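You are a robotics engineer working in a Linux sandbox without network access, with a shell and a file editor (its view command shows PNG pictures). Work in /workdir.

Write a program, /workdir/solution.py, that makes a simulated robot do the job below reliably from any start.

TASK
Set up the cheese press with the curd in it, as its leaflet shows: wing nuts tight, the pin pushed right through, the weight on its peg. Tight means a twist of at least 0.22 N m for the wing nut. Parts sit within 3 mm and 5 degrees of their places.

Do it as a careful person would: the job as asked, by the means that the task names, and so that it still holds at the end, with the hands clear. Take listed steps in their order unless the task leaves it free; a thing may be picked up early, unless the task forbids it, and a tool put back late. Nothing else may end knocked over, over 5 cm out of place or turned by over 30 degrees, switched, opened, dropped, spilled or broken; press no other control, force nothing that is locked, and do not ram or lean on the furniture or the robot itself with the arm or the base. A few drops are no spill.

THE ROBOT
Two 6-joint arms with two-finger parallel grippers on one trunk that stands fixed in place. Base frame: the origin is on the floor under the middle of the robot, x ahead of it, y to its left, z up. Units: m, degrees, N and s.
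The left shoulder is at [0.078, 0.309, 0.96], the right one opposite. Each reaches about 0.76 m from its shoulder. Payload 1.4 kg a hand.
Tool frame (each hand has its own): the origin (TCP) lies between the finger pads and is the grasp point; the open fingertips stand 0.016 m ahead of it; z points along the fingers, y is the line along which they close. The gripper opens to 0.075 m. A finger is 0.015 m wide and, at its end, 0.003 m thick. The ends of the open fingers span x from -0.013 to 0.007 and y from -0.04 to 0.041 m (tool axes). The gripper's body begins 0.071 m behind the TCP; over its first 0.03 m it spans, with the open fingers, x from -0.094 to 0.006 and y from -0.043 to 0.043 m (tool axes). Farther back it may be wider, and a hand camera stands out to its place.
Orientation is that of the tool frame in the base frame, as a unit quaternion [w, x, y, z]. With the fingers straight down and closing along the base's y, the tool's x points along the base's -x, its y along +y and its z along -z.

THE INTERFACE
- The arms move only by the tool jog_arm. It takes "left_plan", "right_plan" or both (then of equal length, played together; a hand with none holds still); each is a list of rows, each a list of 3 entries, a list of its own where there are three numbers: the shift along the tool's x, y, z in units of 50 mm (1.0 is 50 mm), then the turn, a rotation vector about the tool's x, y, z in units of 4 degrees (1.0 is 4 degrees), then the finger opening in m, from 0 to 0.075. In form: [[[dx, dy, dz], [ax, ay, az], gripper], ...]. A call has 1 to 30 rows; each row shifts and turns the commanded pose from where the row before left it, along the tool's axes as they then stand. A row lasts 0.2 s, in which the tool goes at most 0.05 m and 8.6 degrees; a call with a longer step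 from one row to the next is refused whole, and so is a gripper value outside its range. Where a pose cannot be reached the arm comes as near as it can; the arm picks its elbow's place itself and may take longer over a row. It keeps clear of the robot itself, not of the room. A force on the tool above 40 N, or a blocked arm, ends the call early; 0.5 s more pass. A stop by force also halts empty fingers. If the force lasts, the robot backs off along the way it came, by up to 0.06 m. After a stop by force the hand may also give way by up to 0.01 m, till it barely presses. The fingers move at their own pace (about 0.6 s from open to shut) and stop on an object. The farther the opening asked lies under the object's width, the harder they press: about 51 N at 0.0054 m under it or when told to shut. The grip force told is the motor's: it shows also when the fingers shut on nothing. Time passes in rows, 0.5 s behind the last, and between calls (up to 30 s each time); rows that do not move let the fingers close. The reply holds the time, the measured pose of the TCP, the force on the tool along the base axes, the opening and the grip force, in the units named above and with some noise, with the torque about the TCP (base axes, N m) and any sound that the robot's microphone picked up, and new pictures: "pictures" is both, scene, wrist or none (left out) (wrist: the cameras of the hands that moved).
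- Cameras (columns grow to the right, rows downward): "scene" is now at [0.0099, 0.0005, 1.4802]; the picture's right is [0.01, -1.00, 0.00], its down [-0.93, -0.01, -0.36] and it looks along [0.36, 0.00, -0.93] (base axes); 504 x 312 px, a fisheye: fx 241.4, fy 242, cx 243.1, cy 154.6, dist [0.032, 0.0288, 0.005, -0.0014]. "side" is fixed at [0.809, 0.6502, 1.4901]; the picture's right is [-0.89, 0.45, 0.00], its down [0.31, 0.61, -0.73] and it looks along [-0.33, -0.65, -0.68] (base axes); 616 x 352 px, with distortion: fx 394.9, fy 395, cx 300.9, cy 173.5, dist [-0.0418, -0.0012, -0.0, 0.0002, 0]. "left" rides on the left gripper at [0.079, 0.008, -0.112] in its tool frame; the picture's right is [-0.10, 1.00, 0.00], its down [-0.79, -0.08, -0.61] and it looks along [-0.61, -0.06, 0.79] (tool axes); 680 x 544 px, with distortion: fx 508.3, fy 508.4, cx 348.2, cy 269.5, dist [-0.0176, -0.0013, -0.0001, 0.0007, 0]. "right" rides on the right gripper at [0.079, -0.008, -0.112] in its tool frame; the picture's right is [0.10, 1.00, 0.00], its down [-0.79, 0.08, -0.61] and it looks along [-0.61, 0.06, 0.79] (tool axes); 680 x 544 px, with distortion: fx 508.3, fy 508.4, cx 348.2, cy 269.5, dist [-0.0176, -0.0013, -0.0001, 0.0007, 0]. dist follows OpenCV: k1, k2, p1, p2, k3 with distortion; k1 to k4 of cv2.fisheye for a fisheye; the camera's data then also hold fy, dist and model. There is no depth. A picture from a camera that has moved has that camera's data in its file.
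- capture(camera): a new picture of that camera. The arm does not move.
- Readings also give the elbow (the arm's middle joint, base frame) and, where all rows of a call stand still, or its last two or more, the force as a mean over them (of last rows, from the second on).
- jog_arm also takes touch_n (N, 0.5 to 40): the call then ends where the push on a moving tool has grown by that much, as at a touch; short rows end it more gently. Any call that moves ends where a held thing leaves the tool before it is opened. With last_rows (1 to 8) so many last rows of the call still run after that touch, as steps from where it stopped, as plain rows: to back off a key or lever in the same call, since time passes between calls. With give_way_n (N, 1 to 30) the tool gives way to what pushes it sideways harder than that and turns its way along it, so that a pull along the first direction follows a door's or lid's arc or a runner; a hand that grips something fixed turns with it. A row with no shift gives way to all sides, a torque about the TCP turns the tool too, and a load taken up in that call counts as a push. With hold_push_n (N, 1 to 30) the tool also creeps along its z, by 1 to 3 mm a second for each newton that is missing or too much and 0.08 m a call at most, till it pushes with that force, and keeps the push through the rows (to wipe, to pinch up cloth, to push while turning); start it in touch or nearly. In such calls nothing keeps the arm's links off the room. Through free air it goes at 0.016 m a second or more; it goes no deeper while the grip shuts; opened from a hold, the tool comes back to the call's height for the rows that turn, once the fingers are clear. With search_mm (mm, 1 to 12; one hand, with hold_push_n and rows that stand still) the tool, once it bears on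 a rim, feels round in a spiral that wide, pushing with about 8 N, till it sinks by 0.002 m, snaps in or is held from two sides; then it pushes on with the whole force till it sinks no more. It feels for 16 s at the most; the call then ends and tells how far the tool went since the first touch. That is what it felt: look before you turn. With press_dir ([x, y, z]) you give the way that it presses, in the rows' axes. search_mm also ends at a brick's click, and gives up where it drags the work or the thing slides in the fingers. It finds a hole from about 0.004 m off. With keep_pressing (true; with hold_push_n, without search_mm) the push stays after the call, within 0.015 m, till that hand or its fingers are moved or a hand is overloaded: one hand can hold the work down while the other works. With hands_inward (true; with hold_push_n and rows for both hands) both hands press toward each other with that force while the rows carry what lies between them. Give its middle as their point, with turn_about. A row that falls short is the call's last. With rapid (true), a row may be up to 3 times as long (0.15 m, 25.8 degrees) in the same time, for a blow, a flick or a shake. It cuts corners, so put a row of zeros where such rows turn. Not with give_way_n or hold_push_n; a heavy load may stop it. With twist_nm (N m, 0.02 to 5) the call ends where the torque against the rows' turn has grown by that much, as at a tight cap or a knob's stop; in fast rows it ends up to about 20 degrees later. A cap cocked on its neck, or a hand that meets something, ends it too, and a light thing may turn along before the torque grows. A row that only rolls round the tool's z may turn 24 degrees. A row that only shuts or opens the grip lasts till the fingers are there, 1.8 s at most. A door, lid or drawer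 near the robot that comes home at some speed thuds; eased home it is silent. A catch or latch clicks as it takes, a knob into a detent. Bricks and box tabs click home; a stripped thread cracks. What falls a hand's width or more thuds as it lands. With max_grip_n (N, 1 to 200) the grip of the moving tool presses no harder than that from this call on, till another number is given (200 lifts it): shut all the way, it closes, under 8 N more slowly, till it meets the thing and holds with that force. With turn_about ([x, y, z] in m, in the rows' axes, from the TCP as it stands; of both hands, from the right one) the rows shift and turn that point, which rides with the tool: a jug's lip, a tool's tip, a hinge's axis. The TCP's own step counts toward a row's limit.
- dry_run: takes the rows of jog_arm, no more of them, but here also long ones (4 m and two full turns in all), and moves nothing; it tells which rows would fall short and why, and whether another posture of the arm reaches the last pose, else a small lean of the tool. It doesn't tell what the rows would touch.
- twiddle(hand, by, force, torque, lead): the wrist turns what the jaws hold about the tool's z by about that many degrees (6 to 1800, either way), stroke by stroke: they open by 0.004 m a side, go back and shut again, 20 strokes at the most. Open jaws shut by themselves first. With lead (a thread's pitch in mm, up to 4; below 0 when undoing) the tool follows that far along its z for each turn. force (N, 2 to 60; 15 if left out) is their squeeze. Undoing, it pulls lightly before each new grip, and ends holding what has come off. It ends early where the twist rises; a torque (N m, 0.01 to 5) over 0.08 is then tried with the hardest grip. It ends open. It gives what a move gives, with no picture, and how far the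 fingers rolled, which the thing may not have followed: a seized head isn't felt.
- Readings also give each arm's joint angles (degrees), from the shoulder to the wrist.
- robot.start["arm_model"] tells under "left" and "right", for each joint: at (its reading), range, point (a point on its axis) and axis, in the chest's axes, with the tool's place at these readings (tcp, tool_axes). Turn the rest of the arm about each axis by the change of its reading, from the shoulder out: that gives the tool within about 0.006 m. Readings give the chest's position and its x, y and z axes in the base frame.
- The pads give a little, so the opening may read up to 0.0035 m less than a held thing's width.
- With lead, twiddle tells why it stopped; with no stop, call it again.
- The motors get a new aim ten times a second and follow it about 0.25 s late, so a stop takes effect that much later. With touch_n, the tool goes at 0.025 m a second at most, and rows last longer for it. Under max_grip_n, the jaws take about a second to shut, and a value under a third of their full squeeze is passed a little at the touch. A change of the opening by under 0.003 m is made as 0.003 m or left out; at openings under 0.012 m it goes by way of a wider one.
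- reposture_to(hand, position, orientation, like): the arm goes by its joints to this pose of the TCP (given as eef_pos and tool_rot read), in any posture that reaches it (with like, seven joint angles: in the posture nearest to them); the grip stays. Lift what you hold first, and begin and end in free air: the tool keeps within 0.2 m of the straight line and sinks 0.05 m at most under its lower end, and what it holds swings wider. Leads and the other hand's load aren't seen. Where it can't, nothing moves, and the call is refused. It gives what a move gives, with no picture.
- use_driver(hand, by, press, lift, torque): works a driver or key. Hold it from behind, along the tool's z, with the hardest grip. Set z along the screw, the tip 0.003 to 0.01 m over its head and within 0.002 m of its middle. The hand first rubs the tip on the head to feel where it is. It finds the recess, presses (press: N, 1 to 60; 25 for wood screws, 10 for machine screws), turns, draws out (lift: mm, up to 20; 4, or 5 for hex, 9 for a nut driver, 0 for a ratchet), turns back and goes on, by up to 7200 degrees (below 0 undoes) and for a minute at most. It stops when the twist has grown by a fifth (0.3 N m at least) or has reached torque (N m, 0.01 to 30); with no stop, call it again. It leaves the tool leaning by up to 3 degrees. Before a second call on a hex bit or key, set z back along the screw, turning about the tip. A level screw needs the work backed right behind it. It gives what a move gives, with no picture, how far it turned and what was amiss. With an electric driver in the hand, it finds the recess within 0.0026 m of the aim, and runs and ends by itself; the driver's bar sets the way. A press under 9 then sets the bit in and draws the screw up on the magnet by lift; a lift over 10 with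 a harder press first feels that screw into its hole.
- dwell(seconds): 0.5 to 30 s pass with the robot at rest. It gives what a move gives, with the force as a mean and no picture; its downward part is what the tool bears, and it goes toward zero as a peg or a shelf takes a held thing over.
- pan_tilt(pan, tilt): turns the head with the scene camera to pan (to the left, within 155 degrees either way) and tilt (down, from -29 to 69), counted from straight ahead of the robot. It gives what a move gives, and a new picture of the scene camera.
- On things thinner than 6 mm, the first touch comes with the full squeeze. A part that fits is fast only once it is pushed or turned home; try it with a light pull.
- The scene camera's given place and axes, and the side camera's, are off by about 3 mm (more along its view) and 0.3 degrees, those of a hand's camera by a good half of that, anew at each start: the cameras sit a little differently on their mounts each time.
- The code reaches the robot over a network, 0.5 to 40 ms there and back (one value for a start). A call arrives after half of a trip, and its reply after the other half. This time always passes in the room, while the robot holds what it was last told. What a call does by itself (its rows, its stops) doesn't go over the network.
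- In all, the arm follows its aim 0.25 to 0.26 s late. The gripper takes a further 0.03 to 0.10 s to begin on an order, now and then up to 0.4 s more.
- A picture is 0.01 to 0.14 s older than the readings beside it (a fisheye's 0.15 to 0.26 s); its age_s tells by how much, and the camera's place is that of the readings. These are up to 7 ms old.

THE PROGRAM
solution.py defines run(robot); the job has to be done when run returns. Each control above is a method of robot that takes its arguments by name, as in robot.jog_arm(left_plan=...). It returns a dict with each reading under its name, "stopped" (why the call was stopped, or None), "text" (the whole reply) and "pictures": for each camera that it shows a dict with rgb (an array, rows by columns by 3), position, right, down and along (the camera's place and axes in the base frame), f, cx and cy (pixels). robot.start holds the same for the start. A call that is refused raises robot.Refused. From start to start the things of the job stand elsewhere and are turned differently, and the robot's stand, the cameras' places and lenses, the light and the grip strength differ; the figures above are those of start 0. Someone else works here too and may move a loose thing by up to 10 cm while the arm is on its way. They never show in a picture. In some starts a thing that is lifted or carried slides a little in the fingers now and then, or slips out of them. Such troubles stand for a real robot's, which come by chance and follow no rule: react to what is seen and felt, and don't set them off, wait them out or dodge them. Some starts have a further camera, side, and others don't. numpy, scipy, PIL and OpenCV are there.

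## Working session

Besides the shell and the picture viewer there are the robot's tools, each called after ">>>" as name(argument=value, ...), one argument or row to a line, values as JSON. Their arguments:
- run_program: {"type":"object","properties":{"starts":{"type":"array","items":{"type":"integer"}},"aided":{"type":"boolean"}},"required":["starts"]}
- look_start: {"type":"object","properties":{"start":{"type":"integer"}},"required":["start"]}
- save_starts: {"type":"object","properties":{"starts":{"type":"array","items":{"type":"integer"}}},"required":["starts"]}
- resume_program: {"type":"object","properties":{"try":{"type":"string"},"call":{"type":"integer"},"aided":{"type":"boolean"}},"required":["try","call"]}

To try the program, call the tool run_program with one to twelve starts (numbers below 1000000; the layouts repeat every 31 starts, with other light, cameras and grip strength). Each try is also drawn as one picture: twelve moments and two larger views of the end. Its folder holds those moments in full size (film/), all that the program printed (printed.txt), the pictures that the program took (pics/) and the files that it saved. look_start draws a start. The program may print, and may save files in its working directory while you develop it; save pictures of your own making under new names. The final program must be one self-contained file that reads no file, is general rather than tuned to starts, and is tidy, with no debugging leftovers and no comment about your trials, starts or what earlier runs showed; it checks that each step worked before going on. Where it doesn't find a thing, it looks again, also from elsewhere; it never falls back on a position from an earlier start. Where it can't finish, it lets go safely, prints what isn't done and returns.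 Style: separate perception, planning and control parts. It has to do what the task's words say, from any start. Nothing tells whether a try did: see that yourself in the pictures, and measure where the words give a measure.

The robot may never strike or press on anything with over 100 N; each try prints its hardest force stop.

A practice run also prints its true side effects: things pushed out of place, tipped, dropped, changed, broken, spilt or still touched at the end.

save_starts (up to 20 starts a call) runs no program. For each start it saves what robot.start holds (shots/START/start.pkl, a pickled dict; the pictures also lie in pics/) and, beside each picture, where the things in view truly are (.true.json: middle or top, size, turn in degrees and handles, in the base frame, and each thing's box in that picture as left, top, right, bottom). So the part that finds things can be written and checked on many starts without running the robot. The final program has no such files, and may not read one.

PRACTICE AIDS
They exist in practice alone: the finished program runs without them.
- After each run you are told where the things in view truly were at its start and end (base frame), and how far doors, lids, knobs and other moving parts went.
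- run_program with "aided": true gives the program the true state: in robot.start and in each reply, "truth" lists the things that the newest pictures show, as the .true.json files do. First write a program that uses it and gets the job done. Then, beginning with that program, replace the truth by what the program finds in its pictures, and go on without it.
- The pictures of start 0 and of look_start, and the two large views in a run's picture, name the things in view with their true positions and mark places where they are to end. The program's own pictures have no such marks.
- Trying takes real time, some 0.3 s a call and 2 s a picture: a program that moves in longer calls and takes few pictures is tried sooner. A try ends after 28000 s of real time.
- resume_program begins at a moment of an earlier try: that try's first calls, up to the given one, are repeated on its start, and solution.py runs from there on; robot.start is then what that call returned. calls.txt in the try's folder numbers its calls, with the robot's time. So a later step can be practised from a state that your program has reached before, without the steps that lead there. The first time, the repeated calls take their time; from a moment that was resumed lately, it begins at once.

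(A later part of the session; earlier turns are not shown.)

>>> run_program(
  starts=[31,33,34,35,39,46,47,58],
)

```text
start 31: the program ran to its end; ended at 1033 s after 653 calls; force stops 0; side effects: none; picture: runs/050_start31/film.png
truly, at the start (base frame, m): cheese press base middle [0.46, -0.135, 0.817], turned -83.0 degrees; whey dish middle [0.622, 0.292, 0.759], turned 92.0 degrees; cheese mould middle [0.665, 0.112, 0.776], turned -64.0 degrees; cheese curd middle [0.514, 0.23, 0.77], turned 89.0 degrees; round follower middle [0.558, 0.08, 0.763], turned 3.0 degrees; press pillar middle [0.51, 0.291, 0.796], turned -69.0 degrees; press pillar middle [0.31, 0.282, 0.753], turned -85.0 degrees; press bridge middle [0.559, -0.521, 0.78], turned 27.0 degrees; press plunger middle [0.356, 0.077, 0.749], turned 89.0 degrees; press lever middle [0.631, -0.318, 0.769], turned 104.0 degrees; pivot pin middle [0.413, -0.505, 0.758], turned 172.0 degrees; iron weight middle [0.374, -0.594, 0.76], turned 121.0 degrees; wing nut middle [0.469, -0.369, 0.759], turned -12.0 degrees; wing nut middle [0.443, -0.428, 0.759], turned -89.0 degrees; lever board middle [0.488, -0.445, 0.745], turned -89.0 degrees; curd board middle [0.534, 0.188, 0.753], turned -83.0 degrees
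truly, at the end (base frame, m): cheese press base middle [0.434, -0.127, 0.817], turned -73.0 degrees; whey dish middle [0.425, -0.095, 0.777], turned 61.0 degrees; cheese mould middle [0.425, -0.095, 0.798], turned -110.0 degrees; cheese curd middle [0.424, -0.092, 0.795], turned 3.0 degrees; round follower middle [0.425, -0.096, 0.828], turned -25.0 degrees; press pillar middle [0.51, 0.291, 0.796], turned -70.0 degrees; press pillar middle [0.427, 0.162, 0.796], turned -155.0 degrees; press bridge middle [0.559, -0.521, 0.78], turned 27.0 degrees; press plunger middle [0.356, 0.077, 0.749], turned 89.0 degrees; press lever middle [0.631, -0.318, 0.769], turned 104.0 degrees; pivot pin middle [0.413, -0.505, 0.758], turned 172.0 degrees; iron weight middle [0.374, -0.594, 0.76], turned 121.0 degrees; wing nut middle [0.469, -0.369, 0.759], turned -12.0 degrees; wing nut middle [0.443, -0.428, 0.759], turned -89.0 degrees; lever board middle [0.488, -0.445, 0.745], turned -89.0 degrees; curd board middle [0.534, 0.188, 0.753], turned -83.0 degrees
.7][-0.1 -2.2  0.4] base [0.5 0.4 0. ]
910   v193 pillar fit 0.47/0.64 lift 14.7/127 aside [0.4 0.7 0. ] tilt 0.4 inhand [ 1.  -0.8 -2.1][ 0.  -0.9  0.2] base [ 1.   0.7 -0. ]
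918     stroke 12 miss [-4.9  7.2  3.8]
918   v194 pillar fit 0.52/0.66 lift 140.3/127 aside [-9.7 -2.4  0. ] tilt 1.6 inhand [ 1.7 -0.5 -1.9][ 0.4 -1.6 -0.2] base [ 0.5  0.1 -0. ]
921     stroke 8 miss [-1.3  0.6 -9.6]
921   v195 pillar fit 0.50/0.68 lift 124.5/127 aside [-0.1 -1.1  0. ] tilt 0.8 inhand [ 1.2 -0.3 -1.6][ 0.6 -3.  -0.4] base [ 1.  -0.2 -0.1]
924     stroke 0 miss [ 0.5 -1.5 -4.8]
926     scrub
926   v196 pillar fit 0.53/0.71 lift 121.1/127 aside [-0.1 -0.9  0. ] tilt 0.6 inhand [ 0.9 -0.9 -1.5][ 0.1 -2.6  0.2] base [ 1.7  0.5 -0. ]
938   v197 pillar fit 0.50/0.65 lift 58.7/127 aside [0.4 0.3 0. ] tilt 0.3 inhand [ 1.  -0.9 -1.5][ 0.  -2.9  0.3] base [ 0.7 -0.2 -0. ]
948   v198 pillar fit 0.49/0.65 lift 13.2/127 aside [0.8 0.2 0. ] tilt 0.5 inhand [ 1.7 -0.9 -1.2][-0.1 -1.4  0.4] base [-0.3  0.1 -0. ]
952   v199 pillar fit 0.50/0.66 lift 13.1/127 aside [0.8 0.3 0. ] tilt 0.7 inhand [ 1.3 -0.9 -0.9][-0.1  0.4  0.4] base [-0.   0.3  0.1]
961     stroke 12 miss [-2.3  1.5  2.3]
961   v200 pillar fit 0.50/0.67 lift 140.0/127 aside [-3.4 -3.5  0. ] tilt 1.9 inhand [ 1.2 -0.6 -1.1][ 0.3  0.2 -0.2] base [ 1.  -0.1  0. ]
963     stroke 8 miss [ 0.3 -0.3 -6.8]
963   v201 pillar fit 0.50/0.70 lift 125.7/127 aside [0. 0. 0.] tilt 1.4 inhand [ 1.8 -0.6 -0.2][ 0.4  0.1 -0.2] base [ 1.2  0.9 -0. ]
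966     stroke 0 miss [-0.2 -0.5 -2.2]
969     scrub
969   v202 pillar fit 0.49/0.69 lift 123.0/127 aside [-0.6 -0.6  0. ] tilt 0.1 inhand [ 1.2 -0.7 -0.5][ 0.3 -0.  -0. ] base [1.8 0.9 0.1]
981   v203 pillar fit 0.48/0.66 lift 59.8/127 aside [0.2 0.5 0. ] tilt 0.5 inhand [ 1.5 -1.   0.7][ 0.2 -0.1  0.1] base [ 0.9 -0.4  0.1]
990   v204 pillar fit 0.53/0.65 lift 11.1/127 aside [0.7 0.7 0. ] tilt 0.3 inhand [ 2.  -0.8  0.6][ 0.4  0.7 -0.1] base [1.  1.1 0.1]
993   v205 pillar fit 0.53/0.65 lift 12.0/127 aside [1.3 0.8 0. ] tilt 0.2 inhand [ 1.5 -0.8  0.7][0.2 1.8 0. ] base [ 0.7  0.3 -0. ]
1000 !! While fitting the pillar: the pillar does not go into its place.
1003   v206 catch pillar 0.49 moved [ 1.7 -1.2 -1.1]
1016   v207 base fit 0.53/0.67 moved [-0.8  1.4 -0. ]
1016 inspect base True at [ 434.7 -127.4  818.9] yaw -73.4 tilt 0.1
1022     stroke 16 miss [-1.5  0.7 -1.5]
1022   v208 pillar fit 0.31 moved [ 0.6 -1.  -0.9]
1024     stroke 0 miss [ 7.3 -3.3 12.5]
1033 END 7 of 19 mishaps 3

start 33: the program ran to its end; ended at 439 s after 202 calls; force stops 2, the hardest at 40 N; side effects: none; picture: runs/050_start33/film.png
truly, at the start (base frame, m): cheese press base middle [0.475, 0.032, 0.817], turned 2.0 degrees; whey dish middle [0.524, 0.464, 0.758], turned 95.0 degrees; cheese mould middle [0.442, 0.224, 0.776], turned -3.0 degrees; cheese curd middle [0.389, 0.327, 0.77], turned -45.0 degrees; round follower middle [0.28, 0.191, 0.763], turned -31.0 degrees; press pillar middle [0.369, 0.4, 0.796], turned -106.0 degrees; press pillar middle [0.279, 0.333, 0.796], turned -66.0 degrees; press bridge middle [0.536, -0.339, 0.78], turned 92.0 degrees; press plunger middle [0.597, 0.189, 0.769], turned 9.0 degrees; press lever middle [0.605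, -0.324, 0.769], turned 79.0 degrees; pivot pin middle [0.316, -0.29, 0.754], turned -75.0 degrees; iron weight middle [0.326, -0.423, 0.764], turned 152.0 degrees; wing nut middle [0.458, -0.232, 0.759], turned 20.0 degrees; wing nut middle [0.445, -0.376, 0.759], turned -7.0 degrees; curd board middle [0.431, 0.321, 0.753], turned -87.0 degrees; lever board middle [0.472, -0.322, 0.745], turned -88.0 degrees
truly, at the end (base frame, m): cheese press base middle [0.501, 0.047, 0.817], turned 6.0 degrees; whey dish middle [0.524, 0.464, 0.758], turned 95.0 degrees; cheese mould middle [0.442, 0.224, 0.776], turned -3.0 degrees; cheese curd middle [0.389, 0.327, 0.77], turned -45.0 degrees; round follower middle [0.28, 0.191, 0.763], turned -31.0 degrees; press pillar middle [0.369, 0.4, 0.796], turned -106.0 degrees; press pillar middle [0.279, 0.333, 0.796], turned -66.0 degrees; press bridge middle [0.536, -0.339, 0.78], turned 92.0 degrees; press plunger middle [0.597, 0.189, 0.769], turned 9.0 degrees; press lever middle [0.605, -0.324, 0.769], turned 79.0 degrees; pivot pin middle [0.316, -0.29, 0.754], turned -75.0 degrees; iron weight middle [0.326, -0.423, 0.764], turned 152.0 degrees; wing nut middle [0.458, -0.232, 0.759], turned 20.0 degrees; wing nut middle [0.445, -0.376, 0.759], turned -7.0 degrees; curd board middle [0.431, 0.321, 0.753], turned -87.0 degrees; lever board middle [0.472, -0.322, 0.745], turned -88.0 degrees
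e fit 0.35 moved [1.3 1.7 0. ]
383   v65 catch base 0.42 moved [13.9 15.3 -0. ]
383   NOTE jog_arm stops so far: 2, the hardest at 40 N
386     stroke 28 miss [-0.6  0.1 -0.8]
386   v66 base fit 0.46 moved [-1.1 -1.6 -0. ]
386   NOTE jog_arm stops so far: 2, the hardest at 40 N
389     stroke 0 miss [ 1.4 -0.1 11.4]
389   v67 base fit 0.53 moved [2.3 3.8 0. ]
389   NOTE jog_arm stops so far: 2, the hardest at 40 N
391   NOTE jog_arm stops so far: 2, the hardest at 40 N
393     stroke 28 miss [-0.7  0.5  1.1]
393   v68 base fit 0.44 moved [ 0.7 -0.3 -0. ]
393   v69 catch base 0.45 moved [-0.7  0.   0. ]
393   NOTE jog_arm stops so far: 2, the hardest at 40 N
396     stroke 0 miss [ 2.1  0.1 12. ]
396   v70 base fit 0.47 moved [1.5 0.1 0. ]
396   NOTE jog_arm stops so far: 2, the hardest at 40 N
399   NOTE jog_arm stops so far: 2, the hardest at 40 N
401     stroke 28 miss [ 0.4 -0.2  1.3]
401   v71 base fit 0.41 moved [-0.8 -1.  -0. ]
401   v72 catch base 0.41 moved [-0.3  1.6  0. ]
401   NOTE jog_arm stops so far: 2, the hardest at 40 N
404     stroke 0 miss [ 2.2  1.6 10.5]
404   v73 base fit 0.42 moved [0.5 0.2 0. ]
404   v74 catch base 0.41 moved [ 0.9 -0.2  0. ]
404   NOTE jog_arm stops so far: 2, the hardest at 40 N
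407   NOTE jog_arm stops so far: 2, the hardest at 40 N
409     stroke 28 miss [ 0.6 -2.6 -0.7]
409   v75 base fit 0.42 moved [ 1.1  1.3 -0. ]
409   v76 catch base 0.43 moved [-0.3 -0.4  0. ]
409   NOTE jog_arm stops so far: 2, the hardest at 40 N
412     stroke 0 miss [1.1 1.6 9.2]
412   v77 base fit 0.40 moved [1.1 0.9 0. ]
412   v78 catch base 0.50 moved [ 2.6 -1.6  0. ]
412   NOTE jog_arm stops so far: 2, the hardest at 40 N
415   NOTE jog_arm stops so far: 2, the hardest at 40 N
417     stroke 28 miss [1.9 0.2 0.8]
417   v79 base fit 0.42 moved [-1.3  0.4 -0. ]
417   v80 catch base 0.42 moved [ 0.6  0.3 -0. ]
417   NOTE jog_arm stops so far: 2, the hardest at 40 N
421     stroke 0 miss [0.7 1.7 9.3]
421   v81 base fit 0.45 moved [1.7 3.5 0. ]
421   NOTE jog_arm stops so far: 2, the hardest at 40 N
423 !! While bringing the base within reach: the fingers do not get round the base.
423   NOTE jog_arm stops so far: 2, the hardest at 40 N
426   NOTE jog_arm stops so far: 2, the hardest at 40 N
429   NOTE jog_arm stops so far: 2, the hardest at 40 N
434   v82 base fit 0.79/0.30 moved [0.  0.1 0. ]
434 inspect base True at [506.1  49.9 815.5] yaw 6.5 tilt 0.0
434   NOTE jog_arm stops so far: 2, the hardest at 40 N
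439 END 2 of 19 mishaps 3

start 34: the program ran to its end; ended at 994 s after 584 calls; force stops 0; side effects: none; picture: runs/050_start34/film.png
truly, at the start (base frame, m): cheese press base middle [0.5, 0.044, 0.817], turned 18.0 degrees; whey dish middle [0.661, 0.46, 0.758], turned 40.0 degrees; cheese mould middle [0.642, 0.257, 0.776], turned 54.0 degrees; cheese curd middle [0.448, 0.466, 0.77], turned 84.0 degrees; round follower middle [0.463, 0.282, 0.763], turned 114.0 degrees; press pillar middle [0.346, 0.531, 0.753], turned -174.0 degrees; press pillar middle [0.519, 0.431, 0.796], turned -153.0 degrees; press bridge middle [0.518, -0.239, 0.78], turned -86.0 degrees; press plunger middle [0.357, 0.276, 0.779], turned 158.0 degrees; press lever middle [0.619, -0.206, 0.769], turned -118.0 degrees; pivot pin middle [0.328, -0.227, 0.758], turned -6.0 degrees; iron weight middle [0.385, -0.372, 0.764], turned 30.0 degrees; wing nut middle [0.469, -0.162, 0.759], turned -86.0 degrees; wing nut middle [0.456, -0.217, 0.759], turned -169.0 degrees; lever board middle [0.483, -0.242, 0.745], turned -86.0 degrees; curd board middle [0.504, 0.364, 0.753], turned -83.0 degrees
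truly, at the end (base frame, m): cheese press base middle [0.429, 0.064, 0.817], turned 47.0 degrees; whey dish middle [0.405, 0.04, 0.777], turned 91.0 degrees; cheese mould middle [0.404, 0.04, 0.798], turned 23.0 degrees; cheese curd middle [0.404, 0.04, 0.795], turned 42.0 degrees; round follower middle [0.403, 0.04, 0.828], turned 176.0 degrees; press pillar middle [0.464, 0.418, 0.796], turned -141.0 degrees; press pillar middle [0.346, -0.025, 0.814], turned 154.0 degrees; press bridge middle [0.518, -0.239, 0.78], turned -86.0 degrees; press plunger middle [0.357, 0.276, 0.779], turned 158.0 degrees; press lever middle [0.619, -0.206, 0.769], turned -118.0 degrees; pivot pin middle [0.328, -0.227, 0.758], turned -6.0 degrees; iron weight middle [0.385, -0.372, 0.764], turned 30.0 degrees; wing nut middle [0.469, -0.162, 0.759], turned -86.0 degrees; wing nut middle [0.456, -0.217, 0.759], turned -169.0 degrees; curd board middle [0.504, 0.364, 0.753], turned -83.0 degrees; lever board middle [0.483, -0.242, 0.745], turned -86.0 degrees
catch pillar 0.79 moved [ 0.5  0.5 -0.3]
837   v136 catch base 0.00 moved [0. 0. 0.]
837 !! While fitting the pillar: the base is not where it should be.
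837   v137 catch pillar 0.80 moved [ 0.3 -0.2  0.1]
849   v138 base fit 0.71/0.74 moved [-0.1 -1.7 -0. ]
849 inspect base True at [428.8  65.9 819.5] yaw 47.0 tilt 0.0
856     stroke 16 miss [2.1 1.1 3.1]
856   v139 pillar fit 0.74 moved [ 0.3 -1.2  0.6]
859     stroke 0 miss [ 0.4 -0.2  2.3]
876   v140 pillar fit 0.73/0.69 moved [ 0.   0.1 -0. ]
876 inspect pillar True at [444.5 582.6 752.6] yaw 116.7 tilt 90.0
876 plan pillar left pinch 0 cost 4.2 tilt 30
882   v141 pillar fit 0.74 moved [ 1.2 -0.3 -0.1]
885     stroke 28 miss [0.4 1.3 1.2]
885   v142 pillar fit 0.77 moved [ 0.   0.3 -0.1]
887     stroke 0 miss [ 0.9 -1.2  0.6]
887   v143 pillar fit 0.70 moved [ 0.1  0.2 -0. ]
887   reach True miss [-0.9 -0.3 -1.2]
890   grip left gap 24.8 force 23.4
892   v144 catch pillar 0.77 moved [ 0.5 -0.  -0.7]
896   v145 catch base 0.00 moved [0. 0. 0.]
896 !! While fitting the pillar: the base is not where it should be.
896   v146 catch pillar 0.81 moved [ 0.1 -0.1  0. ]
910   v147 base fit 0.73/0.67 moved [-0.1 -0.  -0. ]
910 inspect base True at [428.8  65.7 819.5] yaw 46.9 tilt 0.0
916     stroke 16 miss [-1.9  0.2 -1.9]
916   v148 pillar fit 0.82 moved [ 0.   0.3 -0.1]
919     stroke 0 miss [0.7 0.4 1.1]
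938   v149 pillar fit 0.71/0.71 moved [ 0.4 -0.1 -0. ]
938 inspect pillar True at [479.7 597.2 784.9] yaw 0.0 tilt 1.0
938 plan pillar left pinch 0 cost 0.7 tilt 29
942   v150 pillar fit 0.78 moved [0.3 0.2 0.2]
944     stroke 28 miss [2.4 0.7 1.9]
944   v151 pillar fit 0.76 moved [ 1.8  0.7 -0.4]
947     stroke 0 miss [1.7 1.7 0.9]
947   v152 pillar fit 0.74 moved [-0.1 -0.2  0.3]
951     stroke 28 miss [-0.8  0.7 -0.3]
951   v153 pillar fit 0.75 moved [-0.4  0.  -0.3]
954     stroke 0 miss [ 0.4 -0.2  0.5]
954   v154 pillar fit 0.77 moved [ 0.2 -0.3  0.4]
954   reach True miss [-0.5 -0.4  0.1]
956   grip left gap 25.2 force 21.9
958   v155 catch pillar 0.72 moved [-2.2 -0.7 -0.9]
962   v156 catch base 0.00 moved [0. 0. 0.]
962 !! While fitting the pillar: the base is not where it should be.
962   v157 catch pillar 0.70 moved [ 0.6 -0.4 -0.5]
976   v158 base fit 0.71/0.71 moved [ 0.1  0.2 -0. ]
976 inspect base True at [428.7  65.8 819.5] yaw 47.0 tilt 0.0
982     stroke 16 miss [ 0.9 -2.1 -0.8]
982   v159 pillar fit 0.64 moved [ 0.8  0.3 -0.5]
984     stroke 0 miss [0.5 0.2 0.3]
994 END 8 of 19 mishaps 5

start 35: the program ran to its end; ended at 677 s after 388 calls; force stops 0; side effects: none; picture: runs/050_start35/film.png
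truly, at the start (base frame, m): cheese press base middle [0.49, -0.005, 0.817], turned -176.0 degrees; whey dish middle [0.581, 0.387, 0.759], turned -115.0 degrees; cheese mould middle [0.597, 0.222, 0.776], turned 178.0 degrees; cheese curd middle [0.362, 0.333, 0.77], turned 171.0 degrees; round follower middle [0.478, 0.298, 0.763], turned 4.0 degrees; press pillar middle [0.464, 0.22, 0.796], turned 134.0 degrees; press pillar middle [0.37, 0.244, 0.796], turned 19.0 degrees; press bridge middle [0.48, -0.3, 0.78], turned -90.0 degrees; press plunger middle [0.33, 0.22, 0.769], turned 5.0 degrees; press lever middle [0.559, -0.222, 0.769], turned 73.0 degrees; pivot pin middle [0.297, -0.233, 0.758], turned 77.0 degrees; iron weight middle [0.296, -0.445, 0.76], turned 89.0 degrees; wing nut middle [0.39, -0.197, 0.759], turned 88.0 degrees; wing nut middle [0.424, -0.271, 0.759], turned -47.0 degrees; curd board middle [0.491, 0.306, 0.753], turned -82.0 degrees; lever board middle [0.445, -0.3, 0.745], turned -90.0 degrees
truly, at the end (base frame, m): cheese press base middle [0.393, 0.022, 0.817], turned -133.0 degrees; whey dish middle [0.418, 0.047, 0.777], turned -71.0 degrees; cheese mould middle [0.418, 0.046, 0.798], turned 163.0 degrees; cheese curd middle [0.419, 0.044, 0.795], turned 127.0 degrees; round follower middle [0.418, 0.046, 0.828], turned 50.0 degrees; press pillar middle [0.43, 0.598, 0.786], turned -169.0 degrees; press pillar middle [0.492, 0.339, 0.796], turned 45.0 degrees; press bridge middle [0.48, -0.3, 0.78], turned -90.0 degrees; press plunger middle [0.329, 0.22, 0.769], turned 6.0 degrees; press lever middle [0.559, -0.222, 0.769], turned 73.0 degrees; pivot pin middle [0.297, -0.233, 0.758], turned 77.0 degrees; iron weight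 middle [0.296, -0.445, 0.76], turned 89.0 degrees; wing nut middle [0.39, -0.197, 0.759], turned 88.0 degrees; wing nut middle [0.424, -0.271, 0.759], turned -47.0 degrees; lever board middle [0.445, -0.3, 0.745], turned -90.0 degrees; curd board middle [0.487, 0.311, 0.753], turned -84.0 degrees
each True miss [0.6 0.4 0.8]
534   grip left gap 25.3 force 21.6
536   v97 catch pillar 0.73 moved [-1.6 -0.7 -1.8]
538   v98 catch base 0.00 moved [0. 0. 0.]
538 !! While fitting the pillar: the base is not where it should be.
538   v99 catch pillar 0.70 moved [ 0.6 -0.3 -0.5]
548   v100 base fit 0.70/0.74 moved [ 1.1 -0.4 -0. ]
548 inspect base True at [392.4  21.5 819.5] yaw -132.7 tilt 0.0
554     stroke 16 miss [ 1.  -2.8 -0.1]
554   v101 pillar fit 0.74 moved [-0.2  0.   0. ]
556     stroke 0 miss [0.4 1.3 3. ]
574   v102 pillar fit 0.61/0.58 moved [ 0.  -1.5 -0. ]
574 inspect pillar True at [362.7 249.6 796. ] yaw -0.1 tilt 0.0
574 plan pillar left pinch 0 cost 0.7 tilt 30
578   v103 pillar fit 0.76 moved [ 0.4  2.8 -1. ]
581     stroke 28 miss [-1.   2.7 -1.9]
581   v104 pillar fit 0.80 moved [-0.3  0.6  0.3]
583     stroke 28 miss [ 0.5 -0.2 -0.5]
583   v105 pillar fit 0.78 moved [2.2 0.6 0.7]
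586     stroke 0 miss [ 0.1 -1.5  0.1]
586   v106 pillar fit 0.68 moved [ 2.5 -0.7 -0.4]
586   reach True miss [ 0.4 -0.9 -1.2]
588   grip left gap 25.3 force 21.0
590   v107 catch pillar 0.69 moved [-2.6 -0.3 -0.9]
592   v108 catch base 0.00 moved [0. 0. 0.]
592 !! While fitting the pillar: the base is not where it should be.
592   v109 catch pillar 0.73 moved [ 0.8 -0.5 -0.7]
603   v110 base fit 0.36/0.81 moved [ 1.2  0.3 -0. ]
603 inspect base True at [393.3  21.9 819.5] yaw -133.0 tilt 0.0
609     stroke 16 miss [1.3 1.7 4.6]
609   v111 pillar fit 0.72 moved [ 0.8 -0.6  0.2]
612     stroke 0 miss [ 1.9 -0.9  0.3]
631   v112 pillar fit 0.82/0.83 moved [ 0.3  0.  -0. ]
631 inspect pillar True at [571.6 229.8 797.5] yaw 0.0 tilt 0.5
631 plan pillar left pinch 0 cost 0.7 tilt 30
634   v113 pillar fit 0.60 moved [ 2.5 -0.3  0.7]
636     stroke 28 miss [ 0.2 -0.8  0.8]
636   v114 pillar fit 0.61 moved [-1.6 -0.3  0.2]
638     stroke 0 miss [-0.2  0.6  0.9]
638   v115 pillar fit 0.61 moved [-1.6  0.4 -0.1]
638   reach True miss [-1.8  0.5 -0.1]
641   grip left gap 25.1 force 21.1
643   v116 catch pillar 0.55 moved [-2.5  2.  -1.3]
645   v117 catch base 0.00 moved [0. 0. 0.]
645 !! While fitting the pillar: the base is not where it should be.
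645   v118 catch pillar 0.70 moved [-0.  -0.1 -0. ]
659   v119 base fit 0.75/0.71 moved [-0.7  0.2 -0. ]
659 inspect base True at [392.1  21.9 819.5] yaw -132.7 tilt 0.0
665     stroke 16 miss [ 0.4  0.9 -0.7]
665   v120 pillar fit 0.73 moved [ 1.3 -0.2  0.7]
667     stroke 0 miss [-2.4 -0.5  1.2]
677 END 7 of 19 mishaps 3

start 39: the program ran to its end; ended at 1326 s after 797 calls; force stops 0; side effects: none; picture: runs/050_start39/film.png
truly, at the start (base frame, m): cheese press base middle [0.505, -0.01, 0.817], turned -157.0 degrees; whey dish middle [0.66, 0.327, 0.759], turned 140.0 degrees; cheese mould middle [0.612, 0.204, 0.776], turned 94.0 degrees; cheese curd middle [0.475, 0.337, 0.77], turned 118.0 degrees; round follower middle [0.457, 0.229, 0.763], turned -101.0 degrees; press pillar middle [0.342, 0.312, 0.796], turned 60.0 degrees; press pillar middle [0.402, 0.435, 0.796], turned 28.0 degrees; press bridge middle [0.551, -0.419, 0.78], turned -81.0 degrees; press plunger middle [0.478, 0.458, 0.779], turned 166.0 degrees; press lever middle [0.644, -0.178, 0.759], turned -8.0 degrees; pivot pin middle [0.377, -0.225, 0.758], turned -118.0 degrees; iron weight middle [0.353, -0.348, 0.764], turned -116.0 degrees; wing nut middle [0.481, -0.203, 0.759], turned -98.0 degrees; wing nut middle [0.498, -0.269, 0.759], turned 55.0 degrees; curd board middle [0.495, 0.327, 0.753], turned -101.0 degrees; lever board middle [0.513, -0.299, 0.745], turned -98.0 degrees
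truly, at the end (base frame, m): cheese press base middle [0.401, 0.043, 0.817], turned -110.0 degrees; whey dish middle [0.415, 0.076, 0.777], turned 21.0 degrees; cheese mould middle [0.415, 0.075, 0.798], turned 83.0 degrees; cheese curd middle [0.414, 0.073, 0.795], turned 87.0 degrees; round follower middle [0.414, 0.075, 0.828], turned -31.0 degrees; press pillar middle [0.442, 0.159, 0.814], turned 52.0 degrees; press pillar middle [0.383, -0.007, 0.814], turned -20.0 degrees; press bridge middle [0.504, -0.378, 0.78], turned 167.0 degrees; press plunger middle [0.478, 0.459, 0.779], turned 165.0 degrees; press lever middle [0.644, -0.178, 0.759], turned -8.0 degrees; pivot pin middle [0.377, -0.225, 0.758], turned -118.0 degrees; iron weight middle [0.353, -0.348, 0.764], turned -116.0 degrees; wing nut middle [0.481, -0.203, 0.759], turned -98.0 degrees; wing nut middle [0.498, -0.269, 0.759], turned 55.0 degrees; curd board middle [0.494, 0.328, 0.753], turned -101.0 degrees; lever board middle [0.513, -0.299, 0.745], turned -98.0 degrees
tilt 1.6 inhand [ 0.6  0.7 -0.5][-0.1  6.7  0.1] base [ 0.5  0.4 -0.5]
1236     stroke 8 miss [ 0.7 -0.1 -0.1]
1236   v255 catch base 0.32 moved [-0.3  0.5  0.1]
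1236   v256 bridge fit 0.85/0.77 lift 41.6/35 aside [-0.  -3.5  0.  -0.2  2.   0. ] tilt 1.9 inhand [ 0.5  0.7 -0.3][-0.2  6.6  0.1] base [-0.3  0.7 -1.1]
1239     stroke 8 miss [ 0.7 -0.7 -0.9]
1239   v257 catch base 0.28 moved [-0.1 -0.2 -0.1]
1239   v258 bridge fit 0.86/0.78 lift 41.4/35 aside [-1.2  1.1  0.  -1.3 -3.1  0. ] tilt 1.1 inhand [ 0.6  0.7 -0.5][-0.2  6.7  0.1] base [ 0.7 -1.  -0.1]
1243     stroke 0 miss [0.1 0.8 1.8]
1246     scrub
1246   v259 catch base 0.26 moved [ 0.5 -0.3 -0.2]
1246   v260 bridge fit 0.82/0.78 lift 27.3/35 aside [ 0.5  5.6  0.   0.3 -1.5  0. ] tilt 1.1 inhand [ 0.5  0.6 -0.6][-0.2  7.   0.2] base [-0.7  1.1  1. ]
1251     stroke 12 miss [-1.2  1.7 -0. ]
1251   v261 catch base 0.32 moved [-0.2 -0.  -0.1]
1251   v262 bridge fit 0.85/0.77 lift 46.5/35 aside [ 0.4 -5.1  0.   0.2 -0.2  0. ] tilt 3.1 inhand [ 0.5  0.7 -0.4][-0.2  6.9  0.1] base [ 0.3 -0.5 -1.1]
1255     stroke 8 miss [ 0.5 -0.7  0.1]
1255   v263 catch base 0.33 moved [-0.2  0.1 -0.1]
1255   v264 bridge fit 0.87/0.77 lift 42.1/35 aside [-0.1 -3.2  0.  -0.2 -1.   0. ] tilt 1.1 inhand [ 0.6  0.7 -0.5][-0.1  6.9  0.1] base [ 0.1 -0.  -0.6]
1258     stroke 8 miss [-0.4 -1.4 -0.2]
1258   v265 catch base 0.32 moved [-0.5  0.2 -0.1]
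1258   v266 bridge fit 0.87/0.78 lift 41.5/35 aside [ 1.  -0.8  0.   1.  -0.5  0. ] tilt 1.4 inhand [ 0.6  0.7 -0.5][-0.2  6.9  0.1] base [-0.4  0.3 -0.1]
1262     stroke 0 miss [1.6 1.4 2.2]
1265     scrub
1265   v267 catch base 0.28 moved [-0.  -0.2 -0.1]
1265   v268 bridge fit 0.84/0.78 lift 33.1/35 aside [ 1.5 -0.1  0.   1.4  1.1  0. ] tilt 2.1 inhand [ 0.3  0.7 -0.5][-0.1  9.   0.2] base [ 0.2  0.  -0.3]
1269   v269 catch base 0.20 moved [-3.2  3.6 -0.4]
1269 !! While fitting the bridge: the base is not where it should be.
1273   v270 catch bridge 0.80 moved [0.2 1.4 1. ]
1282   NOTE jog_arm left hand out of reach, approached as far as the arm can: row 10 (row 10: the arm would meet the robot's body; short by 0.003 m and 1.0 degrees)
1297 inspect base False at [415.5  36.8 814.9] yaw -127.6 tilt 0.5
1306   v271 base fit 0.62/0.63 moved [-0.9  0.   0. ]
1306 inspect base True at [402.8  41.7 815.5] yaw -109.3 tilt 0.0
1313     stroke 16 miss [-0.5 -0.1 -0.1]
1313   v272 bridge fit 0.80 moved [ 1.  -1.5  1.1]
1316     stroke 0 miss [-0.3  0.5  0.9]
1326 END 9 of 19 mishaps 6

start 46: the program ran to its end; ended at 815 s after 496 calls; force stops 0; side effects: none; picture: runs/050_start46/film.png
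truly, at the start (base frame, m): cheese press base middle [0.453, 0.054, 0.817], turned -156.0 degrees; whey dish middle [0.554, 0.466, 0.759], turned -50.0 degrees; cheese mould middle [0.535, 0.323, 0.776], turned -66.0 degrees; cheese curd middle [0.413, 0.38, 0.77], turned 170.0 degrees; round follower middle [0.301, 0.351, 0.763], turned -34.0 degrees; press pillar middle [0.407, 0.273, 0.796], turned 155.0 degrees; press pillar middle [0.599, 0.353, 0.796], turned 92.0 degrees; press bridge middle [0.516, -0.332, 0.78], turned -103.0 degrees; press plunger middle [0.348, 0.292, 0.779], turned 97.0 degrees; press lever middle [0.573, -0.433, 0.769], turned 86.0 degrees; pivot pin middle [0.36, -0.304, 0.758], turned -131.0 degrees; iron weight middle [0.336, -0.431, 0.762], turned 139.0 degrees; wing nut middle [0.46, -0.173, 0.752], turned -125.0 degrees; wing nut middle [0.414, -0.229, 0.759], turned 65.0 degrees; lever board middle [0.482, -0.324, 0.745], turned -103.0 degrees; curd board middle [0.439, 0.357, 0.753], turned -82.0 degrees
truly, at the end (base frame, m): cheese press base middle [0.388, 0.019, 0.817], turned -128.0 degrees; whey dish middle [0.409, 0.048, 0.777], turned 24.0 degrees; cheese mould middle [0.41, 0.048, 0.798], turned -103.0 degrees; cheese curd middle [0.409, 0.047, 0.795], turned 132.0 degrees; round follower middle [0.411, 0.048, 0.828], turned 3.0 degrees; press pillar middle [0.543, 0.293, 0.796], turned 154.0 degrees; press pillar middle [0.484, 0.461, 0.763], turned 95.0 degrees; press bridge middle [0.516, -0.332, 0.78], turned -103.0 degrees; press plunger middle [0.348, 0.292, 0.779], turned 97.0 degrees; press lever middle [0.573, -0.433, 0.769], turned 86.0 degrees; pivot pin middle [0.36, -0.304, 0.758], turned -131.0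 degrees; iron weight middle [0.336, -0.431, 0.762], turned 139.0 degrees; wing nut middle [0.46, -0.173, 0.752], turned -125.0 degrees; wing nut middle [0.414, -0.229, 0.759], turned 65.0 degrees; curd board middle [0.439, 0.357, 0.753], turned -82.0 degrees; lever board middle [0.482, -0.324, 0.745], turned -103.0 degrees
moved [-2.1  0.6  0.7]
677   reach True miss [-1.5 -0.9  2.2]
680   grip left gap 25.2 force 22.6
682   v140 catch pillar 0.44 moved [-14.6   3.1   2.4]
685   v141 catch base 0.00 moved [0. 0. 0.]
685 !! While fitting the pillar: the base is not where it should be.
685   v142 catch pillar 0.49 moved [ 1.9 -0.8 -0.1]
705   v143 base fit 0.71/0.31/0.69 moved [ 0.4 -0.2 -0. ]
705 inspect base True at [388.8  18.7 819.4] yaw -127.4 tilt 0.0
712     stroke 16 miss [-1.4 -2.9 -1. ]
712   v144 pillar fit 0.45 moved [ 1.6 -0.8 -0.4]
714     stroke 0 miss [3.6 2.8 5.2]
733   v145 pillar fit 0.81/0.80 moved [0.  0.2 0. ]
733 inspect pillar True at [340.6 364.1 796. ] yaw 0.0 tilt 0.0
733 plan pillar left pinch 0 cost 0.7 tilt 30
738   v146 pillar fit 0.83 moved [-0.   0.9 -0.2]
740     stroke 28 miss [-1.2 -2.8 -4.5]
740   v147 pillar fit 0.78 moved [-0.9 -0.2  0.2]
742     stroke 28 miss [-0.8  1.8  0.8]
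742   v148 pillar fit 0.78 moved [ 1.8  0.6 -0.9]
745     stroke 28 miss [1.5 2.4 2.1]
745   v149 pillar fit 0.82 moved [-1.4 -0.4  0.5]
747     stroke 28 miss [-1.7  1.9  0.3]
747   v150 pillar fit 0.80 moved [-0.4 -0.1  0.4]
750     stroke 0 miss [ 0.4 -2.1  1.1]
750   v151 pillar fit 0.73 moved [-1.9 -0.2  0.5]
754     stroke 28 miss [ 0.8 -0.4  1. ]
754   v152 pillar fit 0.78 moved [ 3.8  0.6 -1.5]
757     stroke 0 miss [ 0.6 -1.1  0.6]
757   v153 pillar fit 0.77 moved [-3.5 -0.4  1.3]
761     stroke 28 miss [-0.7 -0.4 -0.1]
761   v154 pillar fit 0.80 moved [ 3.5  0.4 -1.1]
764     stroke 0 miss [ 2.3  0.2 -0.4]
764   v155 pillar fit 0.78 moved [-2.1 -0.2  0.3]
768     stroke 28 miss [ 0.2  0.3 -1.6]
768   v156 pillar fit 0.79 moved [ 2.3  0.3 -0.5]
771     stroke 0 miss [ 1.4 -0.9  1.3]
771   v157 pillar fit 0.77 moved [-3.6 -0.5  1.4]
775     stroke 28 miss [-0.9 -1.2  0.8]
775   v158 pillar fit 0.79 moved [ 3.6  0.4 -1.4]
778     stroke 0 miss [ 0.8 -0.1  0.6]
778   v159 pillar fit 0.75 moved [-2.  -0.1  0.8]
778   reach True miss [-1.8 -0.6  1.7]
780   grip left gap 25.0 force 25.0
782   v160 catch pillar 0.64 moved [1.5 0.3 0.4]
785   v161 catch base 0.00 moved [0. 0. 0.]
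785 !! While fitting the pillar: the base is not where it should be.
785   v162 catch pillar 0.71 moved [ 0.3 -0.2 -0.2]
796   v163 base fit 0.65/0.71 moved [-0.2 -0.1 -0. ]
796 inspect base True at [388.4  18.4 819.5] yaw -127.6 tilt 0.0
802     stroke 16 miss [1.9 3.6 3.1]
802   v164 pillar fit 0.68 moved [ 1.6 -0.6  0.2]
804     stroke 0 miss [-0.2 -0.3  0.4]
815 END 7 of 19 mishaps 4

start 47: the program ran to its end; ended at 2679 s after 1611 calls; force stops 0; side effects: none; picture: runs/050_start47/film.png
truly, at the start (base frame, m): cheese press base middle [0.448, -0.04, 0.817], turned 109.0 degrees; whey dish middle [0.651, 0.394, 0.759], turned 111.0 degrees; cheese mould middle [0.64, 0.165, 0.776], turned 127.0 degrees; cheese curd middle [0.411, 0.346, 0.77], turned 75.0 degrees; round follower middle [0.464, 0.208, 0.763], turned -67.0 degrees; press pillar middle [0.566, 0.293, 0.796], turned 35.0 degrees; press pillar middle [0.37, 0.24, 0.796], turned -118.0 degrees; press bridge middle [0.538, -0.5, 0.776], turned 2.0 degrees; press plunger middle [0.332, 0.389, 0.769], turned -139.0 degrees; press lever middle [0.655, -0.216, 0.769], turned -127.0 degrees; pivot pin middle [0.341, -0.383, 0.758], turned 104.0 degrees; iron weight middle [0.377, -0.477, 0.764], turned 71.0 degrees; wing nut middle [0.469, -0.256, 0.759], turned 95.0 degrees; wing nut middle [0.455, -0.387, 0.759], turned 98.0 degrees; lever board middle [0.495, -0.35, 0.745], turned -90.0 degrees; curd board middle [0.506, 0.276, 0.753], turned -87.0 degrees
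truly, at the end (base frame, m): cheese press base middle [0.386, -0.024, 0.817], turned 86.0 degrees; whey dish middle [0.382, -0.059, 0.777], turned -15.0 degrees; cheese mould middle [0.383, -0.059, 0.798], turned 79.0 degrees; cheese curd middle [0.385, -0.059, 0.795], turned 14.0 degrees; round follower middle [0.383, -0.06, 0.828], turned 3.0 degrees; press pillar middle [0.39, 0.029, 0.814], turned 10.0 degrees; press pillar middle [0.377, -0.146, 0.814], turned -157.0 degrees; press bridge middle [0.384, -0.058, 0.89], turned 86.0 degrees; press plunger middle [0.384, -0.058, 0.87], turned 76.0 degrees; press lever middle [0.391, 0.016, 0.915], turned 85.0 degrees; pivot pin middle [0.472, -0.21, 0.748], turned 105.0 degrees; iron weight middle [0.553, -0.361, 0.764], turned 65.0 degrees; wing nut middle [0.376, -0.146, 0.885], turned 130.0 degrees; wing nut middle [0.39, 0.029, 0.885], turned 146.0 degrees; lever board middle [0.495, -0.35, 0.745], turned -90.0 degrees; curd board middle [0.506, 0.276, 0.753], turned -87.0 degrees
lan weight right pinch 0 cost 2.7 tilt 30
2532   v493 weight fit 0.76 moved [ 0.7 -0.  -0.3]
2534     stroke 28 miss [-1.   0.2 -2.7]
2534   v494 weight fit 0.72 moved [-0.5  0.   0.5]
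2537     stroke 28 miss [ 0.1 -1.2  1.3]
2537   v495 weight fit 0.72 moved [ 0.2  0.2 -0.1]
2539     stroke 0 miss [0.1 0.1 0. ]
2539   v496 weight fit 0.74 moved [-1.2 -0.3  0.4]
2539   reach True miss [-1.1  0.3  1.1]
2541   grip right gap 43.7 force 46.2
2543   v497 catch weight 0.54 moved [-4.4 -1.5  0.2]
2547   v498 catch base 0.00 moved [10.9  3.5 -0.1]
2547 !! While fitting the weight: the base is not where it should be.
2547   v499 catch weight 0.74 moved [ 0.3  0.1 -0.3]
2566 inspect base False at [392.8 -14.  819.5] yaw 85.1 tilt 0.0
2576   v500 base fit 0.45/0.60 moved [-2.4  2.7  0. ]
2576 inspect base True at [388.8 -21.1 815.5] yaw 85.6 tilt 0.0
2583     stroke 16 miss [1.9 1.5 1.2]
2583   v501 weight fit 0.67 moved [1.7 0.4 0.4]
2585     stroke 0 miss [ 0.9 -0.2  1.8]
2604   v502 weight fit 0.80/0.79 moved [-0.1  0.1  0.1]
2604 inspect weight True at [ 476.8 -266.3  762.6] yaw -0.0 tilt 0.5
2604 plan weight right pinch 0 cost 2.6 tilt 30
2610   v503 weight fit 0.80 moved [-1.4  0.5  0.7]
2612     stroke 28 miss [-0.  -2.9  0.5]
2612   v504 weight fit 0.73 moved [-0.2  0.1  0.1]
2614     stroke 0 miss [0.1 0.5 0.3]
2614   v505 weight fit 0.74 moved [-1.6 -1.   0.5]
2619     stroke 28 miss [ 1.2  0.2 -1.4]
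2619   v506 weight fit 0.79 moved [ 1.2  1.  -0.4]
2621     stroke 0 miss [0.4 1.5 0.4]
2621   v507 weight fit 0.77 moved [-1.  -1.   0.3]
2626     stroke 28 miss [-0.1  1.   0.7]
2626   v508 weight fit 0.77 moved [ 1.3  0.8 -0.8]
2628     stroke 0 miss [2.4 0.8 0.8]
2628   v509 weight fit 0.76 moved [-1.2 -0.3  0.8]
2633     stroke 28 miss [-0.3 -0.  -0.9]
2633   v510 weight fit 0.77 moved [ 1.4  0.4 -0.4]
2635     stroke 0 miss [ 1.5 -0.5  1.4]
2635   v511 weight fit 0.74 moved [-1.4 -0.7  0.3]
2635   reach True miss [-2.4 -0.9  0.7]
2637   grip right gap 43.7 force 45.8
2640   v512 catch weight 0.71 moved [-0.9 -1.5 -0.6]
2643   v513 catch base 0.00 moved [10.9  3.2 -0.1]
2643 !! While fitting the weight: the base is not where it should be.
2643   v514 catch weight 0.73 moved [ 0.4  0.2 -0.2]
2658   v515 base fit 0.62/0.73 moved [-4.  -1.4 -0. ]
2658 inspect base True at [387.  -20.5 819.4] yaw 85.3 tilt 0.2
2664     stroke 16 miss [2.  0.2 2.6]
2664   v516 weight fit 0.68 moved [1.7 1.7 1. ]
2667     stroke 0 miss [0.4 0.1 1. ]
2679 END 17 of 19 mishaps 5

start 58: the program ran to its end; ended at 714 s after 417 calls; force stops 0; side effects: none; picture: runs/050_start58/film.png
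truly, at the start (base frame, m): cheese press base middle [0.52, -0.155, 0.817], turned -158.0 degrees; whey dish middle [0.605, 0.214, 0.759], turned -7.0 degrees; cheese mould middle [0.599, 0.068, 0.776], turned 126.0 degrees; cheese curd middle [0.452, 0.357, 0.765], turned 171.0 degrees; round follower middle [0.421, 0.209, 0.763], turned 107.0 degrees; press pillar middle [0.502, 0.162, 0.796], turned 123.0 degrees; press pillar middle [0.293, 0.275, 0.786], turned 176.0 degrees; press bridge middle [0.478, -0.399, 0.78], turned -90.0 degrees; press plunger middle [0.399, 0.051, 0.749], turned 9.0 degrees; press lever middle [0.617, -0.502, 0.767], turned -127.0 degrees; pivot pin middle [0.34, -0.381, 0.758], turned 136.0 degrees; iron weight middle [0.313, -0.479, 0.764], turned -39.0 degrees; wing nut middle [0.418, -0.342, 0.759], turned 153.0 degrees; wing nut middle [0.421, -0.459, 0.759], turned 114.0 degrees; lever board middle [0.442, -0.44, 0.745], turned -90.0 degrees; curd board middle [0.463, 0.206, 0.753], turned -95.0 degrees
truly, at the end (base frame, m): cheese press base middle [0.38, -0.142, 0.817], turned -125.0 degrees; whey dish middle [0.401, -0.113, 0.777], turned -76.0 degrees; cheese mould middle [0.401, -0.114, 0.798], turned 95.0 degrees; cheese curd middle [0.403, -0.116, 0.795], turned 79.0 degrees; round follower middle [0.401, -0.115, 0.828], turned 12.0 degrees; press pillar middle [0.317, 0.44, 0.786], turned 158.0 degrees; press pillar middle [0.293, 0.275, 0.786], turned 176.0 degrees; press bridge middle [0.478, -0.399, 0.78], turned -90.0 degrees; press plunger middle [0.399, 0.051, 0.749], turned 9.0 degrees; press lever middle [0.617, -0.502, 0.767], turned -127.0 degrees; pivot pin middle [0.34, -0.381, 0.758], turned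 136.0 degrees; iron weight middle [0.313, -0.479, 0.764], turned -39.0 degrees; wing nut middle [0.418, -0.342, 0.759], turned 153.0 degrees; wing nut middle [0.421, -0.459, 0.759], turned 114.0 degrees; lever board middle [0.442, -0.44, 0.745], turned -90.0 degrees; curd board middle [0.463, 0.206, 0.753], turned -95.0 degrees
.3  819.7] yaw -106.8 tilt 0.5
551   v94 base fit 0.34/0.52 moved [ 0.3 -0.5  0. ]
551 inspect base True at [ 382.7 -141.   815.5] yaw -125.2 tilt 0.0
558     stroke 16 miss [-0.8  2.4  0. ]
558   v95 pillar fit 0.64 moved [-0.4  0.5  0.6]
561     stroke 0 miss [ 0.3 -0.   1.7]
578   v96 pillar fit 0.67/0.74 moved [-0.  -0.3 -0.1]
578 inspect pillar True at [525.8  45.7 786.7] yaw -0.1 tilt 0.4
578 plan pillar left pinch 0 cost 0.7 tilt 30
581   v97 pillar fit 0.73 moved [-0.9 -1.3 -0.4]
583     stroke 28 miss [-0.7  0.9 -1.5]
583   v98 pillar fit 0.72 moved [ 2.2  1.6 -0.7]
586     stroke 0 miss [ 0.5 -0.7  0.4]
586   v99 pillar fit 0.67 moved [-1.1  0.5  1. ]
586   reach True miss [-1.  -0.2  1.5]
588   grip left gap 24.4 force 25.4
590   v100 catch pillar 0.46 moved [-5.   1.5 -2.6]
592   v101 catch base 0.27 moved [-8.7 18.1 -0.5]
592   v102 pillar fit 0.49 lift 145.6/127 aside [30.9 65.5  0. ] tilt 1.4 inhand [-0.5 -0.1  0.8][-0.4 -5.6  0.5] base [-2.3  4.2  3.2]
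600   v103 catch base 0.18 moved [ 13.1 -14.7  -0.2]
600 !! While fitting the pillar: the base is not where it should be.
604   v104 catch pillar 0.69 moved [-0.3  0.1 -0.1]
620 inspect base False at [ 386.6 -135.6  818.9] yaw -99.5 tilt 0.5
632 inspect base False at [ 386.6 -135.6  818.9] yaw -99.5 tilt 0.5
643   v105 base fit 0.46/0.60 moved [ 0.9 -0.1  0. ]
643 inspect base True at [ 383.1 -138.   815.5] yaw -125.5 tilt 0.0
649     stroke 16 miss [-3.   0.9 -1.8]
649   v106 pillar fit 0.53 moved [1.  0.1 1.9]
652     stroke 0 miss [-2.  -0.   1.3]
667   v107 pillar fit 0.75/0.61 moved [0.4 0.1 0. ]
667 inspect pillar True at [506.3 252.1 796.1] yaw -0.5 tilt 0.0
667 plan pillar left pinch 0 cost 0.7 tilt 30
671   v108 pillar fit 0.64 moved [4.  1.7 0.8]
673     stroke 28 miss [-0.2 -1.7 -1.1]
673   v109 pillar fit 0.70 moved [ 1.3  0.1 -0.5]
675     stroke 0 miss [-1.3  0.   1.8]
675   v110 pillar fit 0.69 moved [-0.6 -0.2  0.4]
675   reach True miss [-0.4 -0.1 -1.4]
678   grip left gap 24.6 force 25.2
680   v111 catch pillar 0.41 moved [-0.7 -0.6 -0.9]
682   v112 catch base 0.17 moved [0.6 0.5 0. ]
682 !! While fitting the pillar: the base is not where it should be.
682   v113 catch pillar 0.42 moved [ 0.1 -1.4 -2. ]
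698   v114 base fit 0.65/0.46 moved [-1.2 -1.6 -0. ]
698 inspect base True at [ 384.  -138.   819.5] yaw -125.2 tilt 0.0
703     stroke 16 miss [-3.6  1.1 -2.6]
703   v115 pillar fit 0.52 moved [-2.3  0.1  0.6]
706     stroke 0 miss [-1.3 -0.2  0.6]
714 END 7 of 19 mishaps 3
```

```bash
cd /workdir; for s in 31 33 34 35 39 46 47 58; do echo "== $s: $(grep -c . runs/050_start$s/printed.txt)"; grep -E '!!|== CK' runs/050_start$s/printed.txt | sed -E 's/== CK //; s/ call [0-9]+ cpu ([0-9]+)/(\1)/; s/While //' | cut -c1-90 | tr '\n' '|'; echo; done; cat dev/hv.py
```

```text
== 31: 397
93 1parts(42)|94 2base(42)|133 3reach(45)|198 4dish(52)|431 5mould(87)|498 6curd(94)|557 7follower(100)|583 !! fitting the pillar: a move was stopped: stopped in row 8 (left hand): the arm was b|628 !! fitting the pillar: the base is not where it should be.|1000 !! fitting the pillar: the pillar does not go into its place.|
== 33: 229
97 1parts(44)|98 2base(44)|156 !! bringing the base within reach: a move was stopped: stopped in row 8 (right hand): |319 !! bringing the base within reach: a move was stopped: stopped in row 7 (right hand): |423 !! bringing the base within reach: the fingers do not get round the base.|
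== 34: 333
89 1parts(39)|90 2base(39)|238 3reach(59)|265 !! fitting the dish: the dish is not in the hand as it should be.|449 4dish(92)|511 5mould(98)|606 6curd(108)|658 7follower(115)|693 !! fitting the pillar: the base is not where it should be.|807 8pillar(130)|837 !! fitting the pillar: the base is not where it should be.|896 !! fitting the pillar: the base is not where it should be.|962 !! fitting the pillar: the base is not where it should be.|
== 35: 241
93 1parts(41)|94 2base(41)|281 3reach(75)|333 4dish(81)|402 5mould(88)|465 6curd(95)|512 7follower(101)|538 !! fitting the pillar: the base is not where it should be.|592 !! fitting the pillar: the base is not where it should be.|645 !! fitting the pillar: the base is not where it should be.|
== 39: 515
98 1parts(42)|99 2base(42)|258 3reach(64)|287 !! fitting the dish: the dish is not in the hand as it should be.|373 4dish(80)|440 5mould(89)|498 6curd(96)|550 7follower(103)|637 8pillar(111)|673 !! fitting the pillar: the base is not where it should be.|756 !! fitting the pillar: the base is not where it should be.|889 9pillar(137)|961 !! fitting the bridge: the base is not where it should be.|1034 !! fitting the bridge: the base is not where it should be.|1269 !! fitting the bridge: the base is not where it should be.|
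== 46: 322
96 1parts(44)|97 2base(44)|201 3reach(56)|226 !! fitting the dish: the dish does not reach its place as it is held.|341 4dish(87)|408 5mould(96)|475 6curd(104)|534 7follower(111)|589 !! fitting the pillar: the base is not where it should be.|685 !! fitting the pillar: the base is not where it should be.|785 !! fitting the pillar: the base is not where it should be.|
== 47: 1118
98 1parts(46)|99 2base(46)|169 3reach(53)|245 !! fitting the dish: the dish does not reach its place as it is held.|339 4dish(75)|408 5mould(84)|468 6curd(91)|524 7follower(98)|615 8pillar(107)|690 9pillar(115)|750 10bridge(122)|810 11nut(131)|1215 !! tightening the nut: the nut is not on its rod.|1265 12nut(165)|1373 13nut(182)|2073 14nut(228)|2152 15plunger(240)|2286 16lever(262)|2448 17pin(287)|2484 !! fitting the weight: the base is not where it should be.|2547 !! fitting the weight: the base is not where it should be.|2643 !! fitting the weight: the base is not where it should be.|
== 58: 237
92 1parts(45)|93 2base(45)|234 3reach(69)|307 4dish(77)|367 5mould(83)|433 6curd(90)|490 7follower(97)|525 !! fitting the pillar: the base is not where it should be.|600 !! fitting the pillar: the base is not where it should be.|682 !! fitting the pillar: the base is not where it should be.|
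"""viewer of logged fits:  hv.py RUN n[:half_mm] ...   (n = v-number; 'w' for half -> whole picture)"""
import sys; sys.path.insert(0,'/workdir/dev')
from hlib import *
import hlib, viz
def rundir(r): return sorted(glob.glob(f'/workdir/runs/{r}*'))[-1]
def get(r,n): return undump(f'{rundir(r)}/v{int(n):03d}.pkl')
if __name__=='__main__':
    ims=[]; size=int(os.environ.get('S',400))
    for a in sys.argv[2:]:
        n,_,half=a.partition(':'); sc,views,free,seen,_r=get(sys.argv[1],n); t=free[-1]
        for v in views:
            c=t.middle(v.postures)
            if os.environ.get('AT'): c=carry(t.pose(v.postures),np.array(eval(os.environ['AT']))*MM)
            ims.append(viz.overlay(v,seen or sc.things,sc.things,None if half=='w' else c,float(half)*MM if half not in('','w') else t.shape.reach*1.4+0.01,size,label=f'{n} {v.camera.parent}',dots=not os.environ.get('RAW'),hand=bool(os.environ.get('HAND'))))
    viz.sheet(ims,min(len(ims),int(os.environ.get('N',4))))
```

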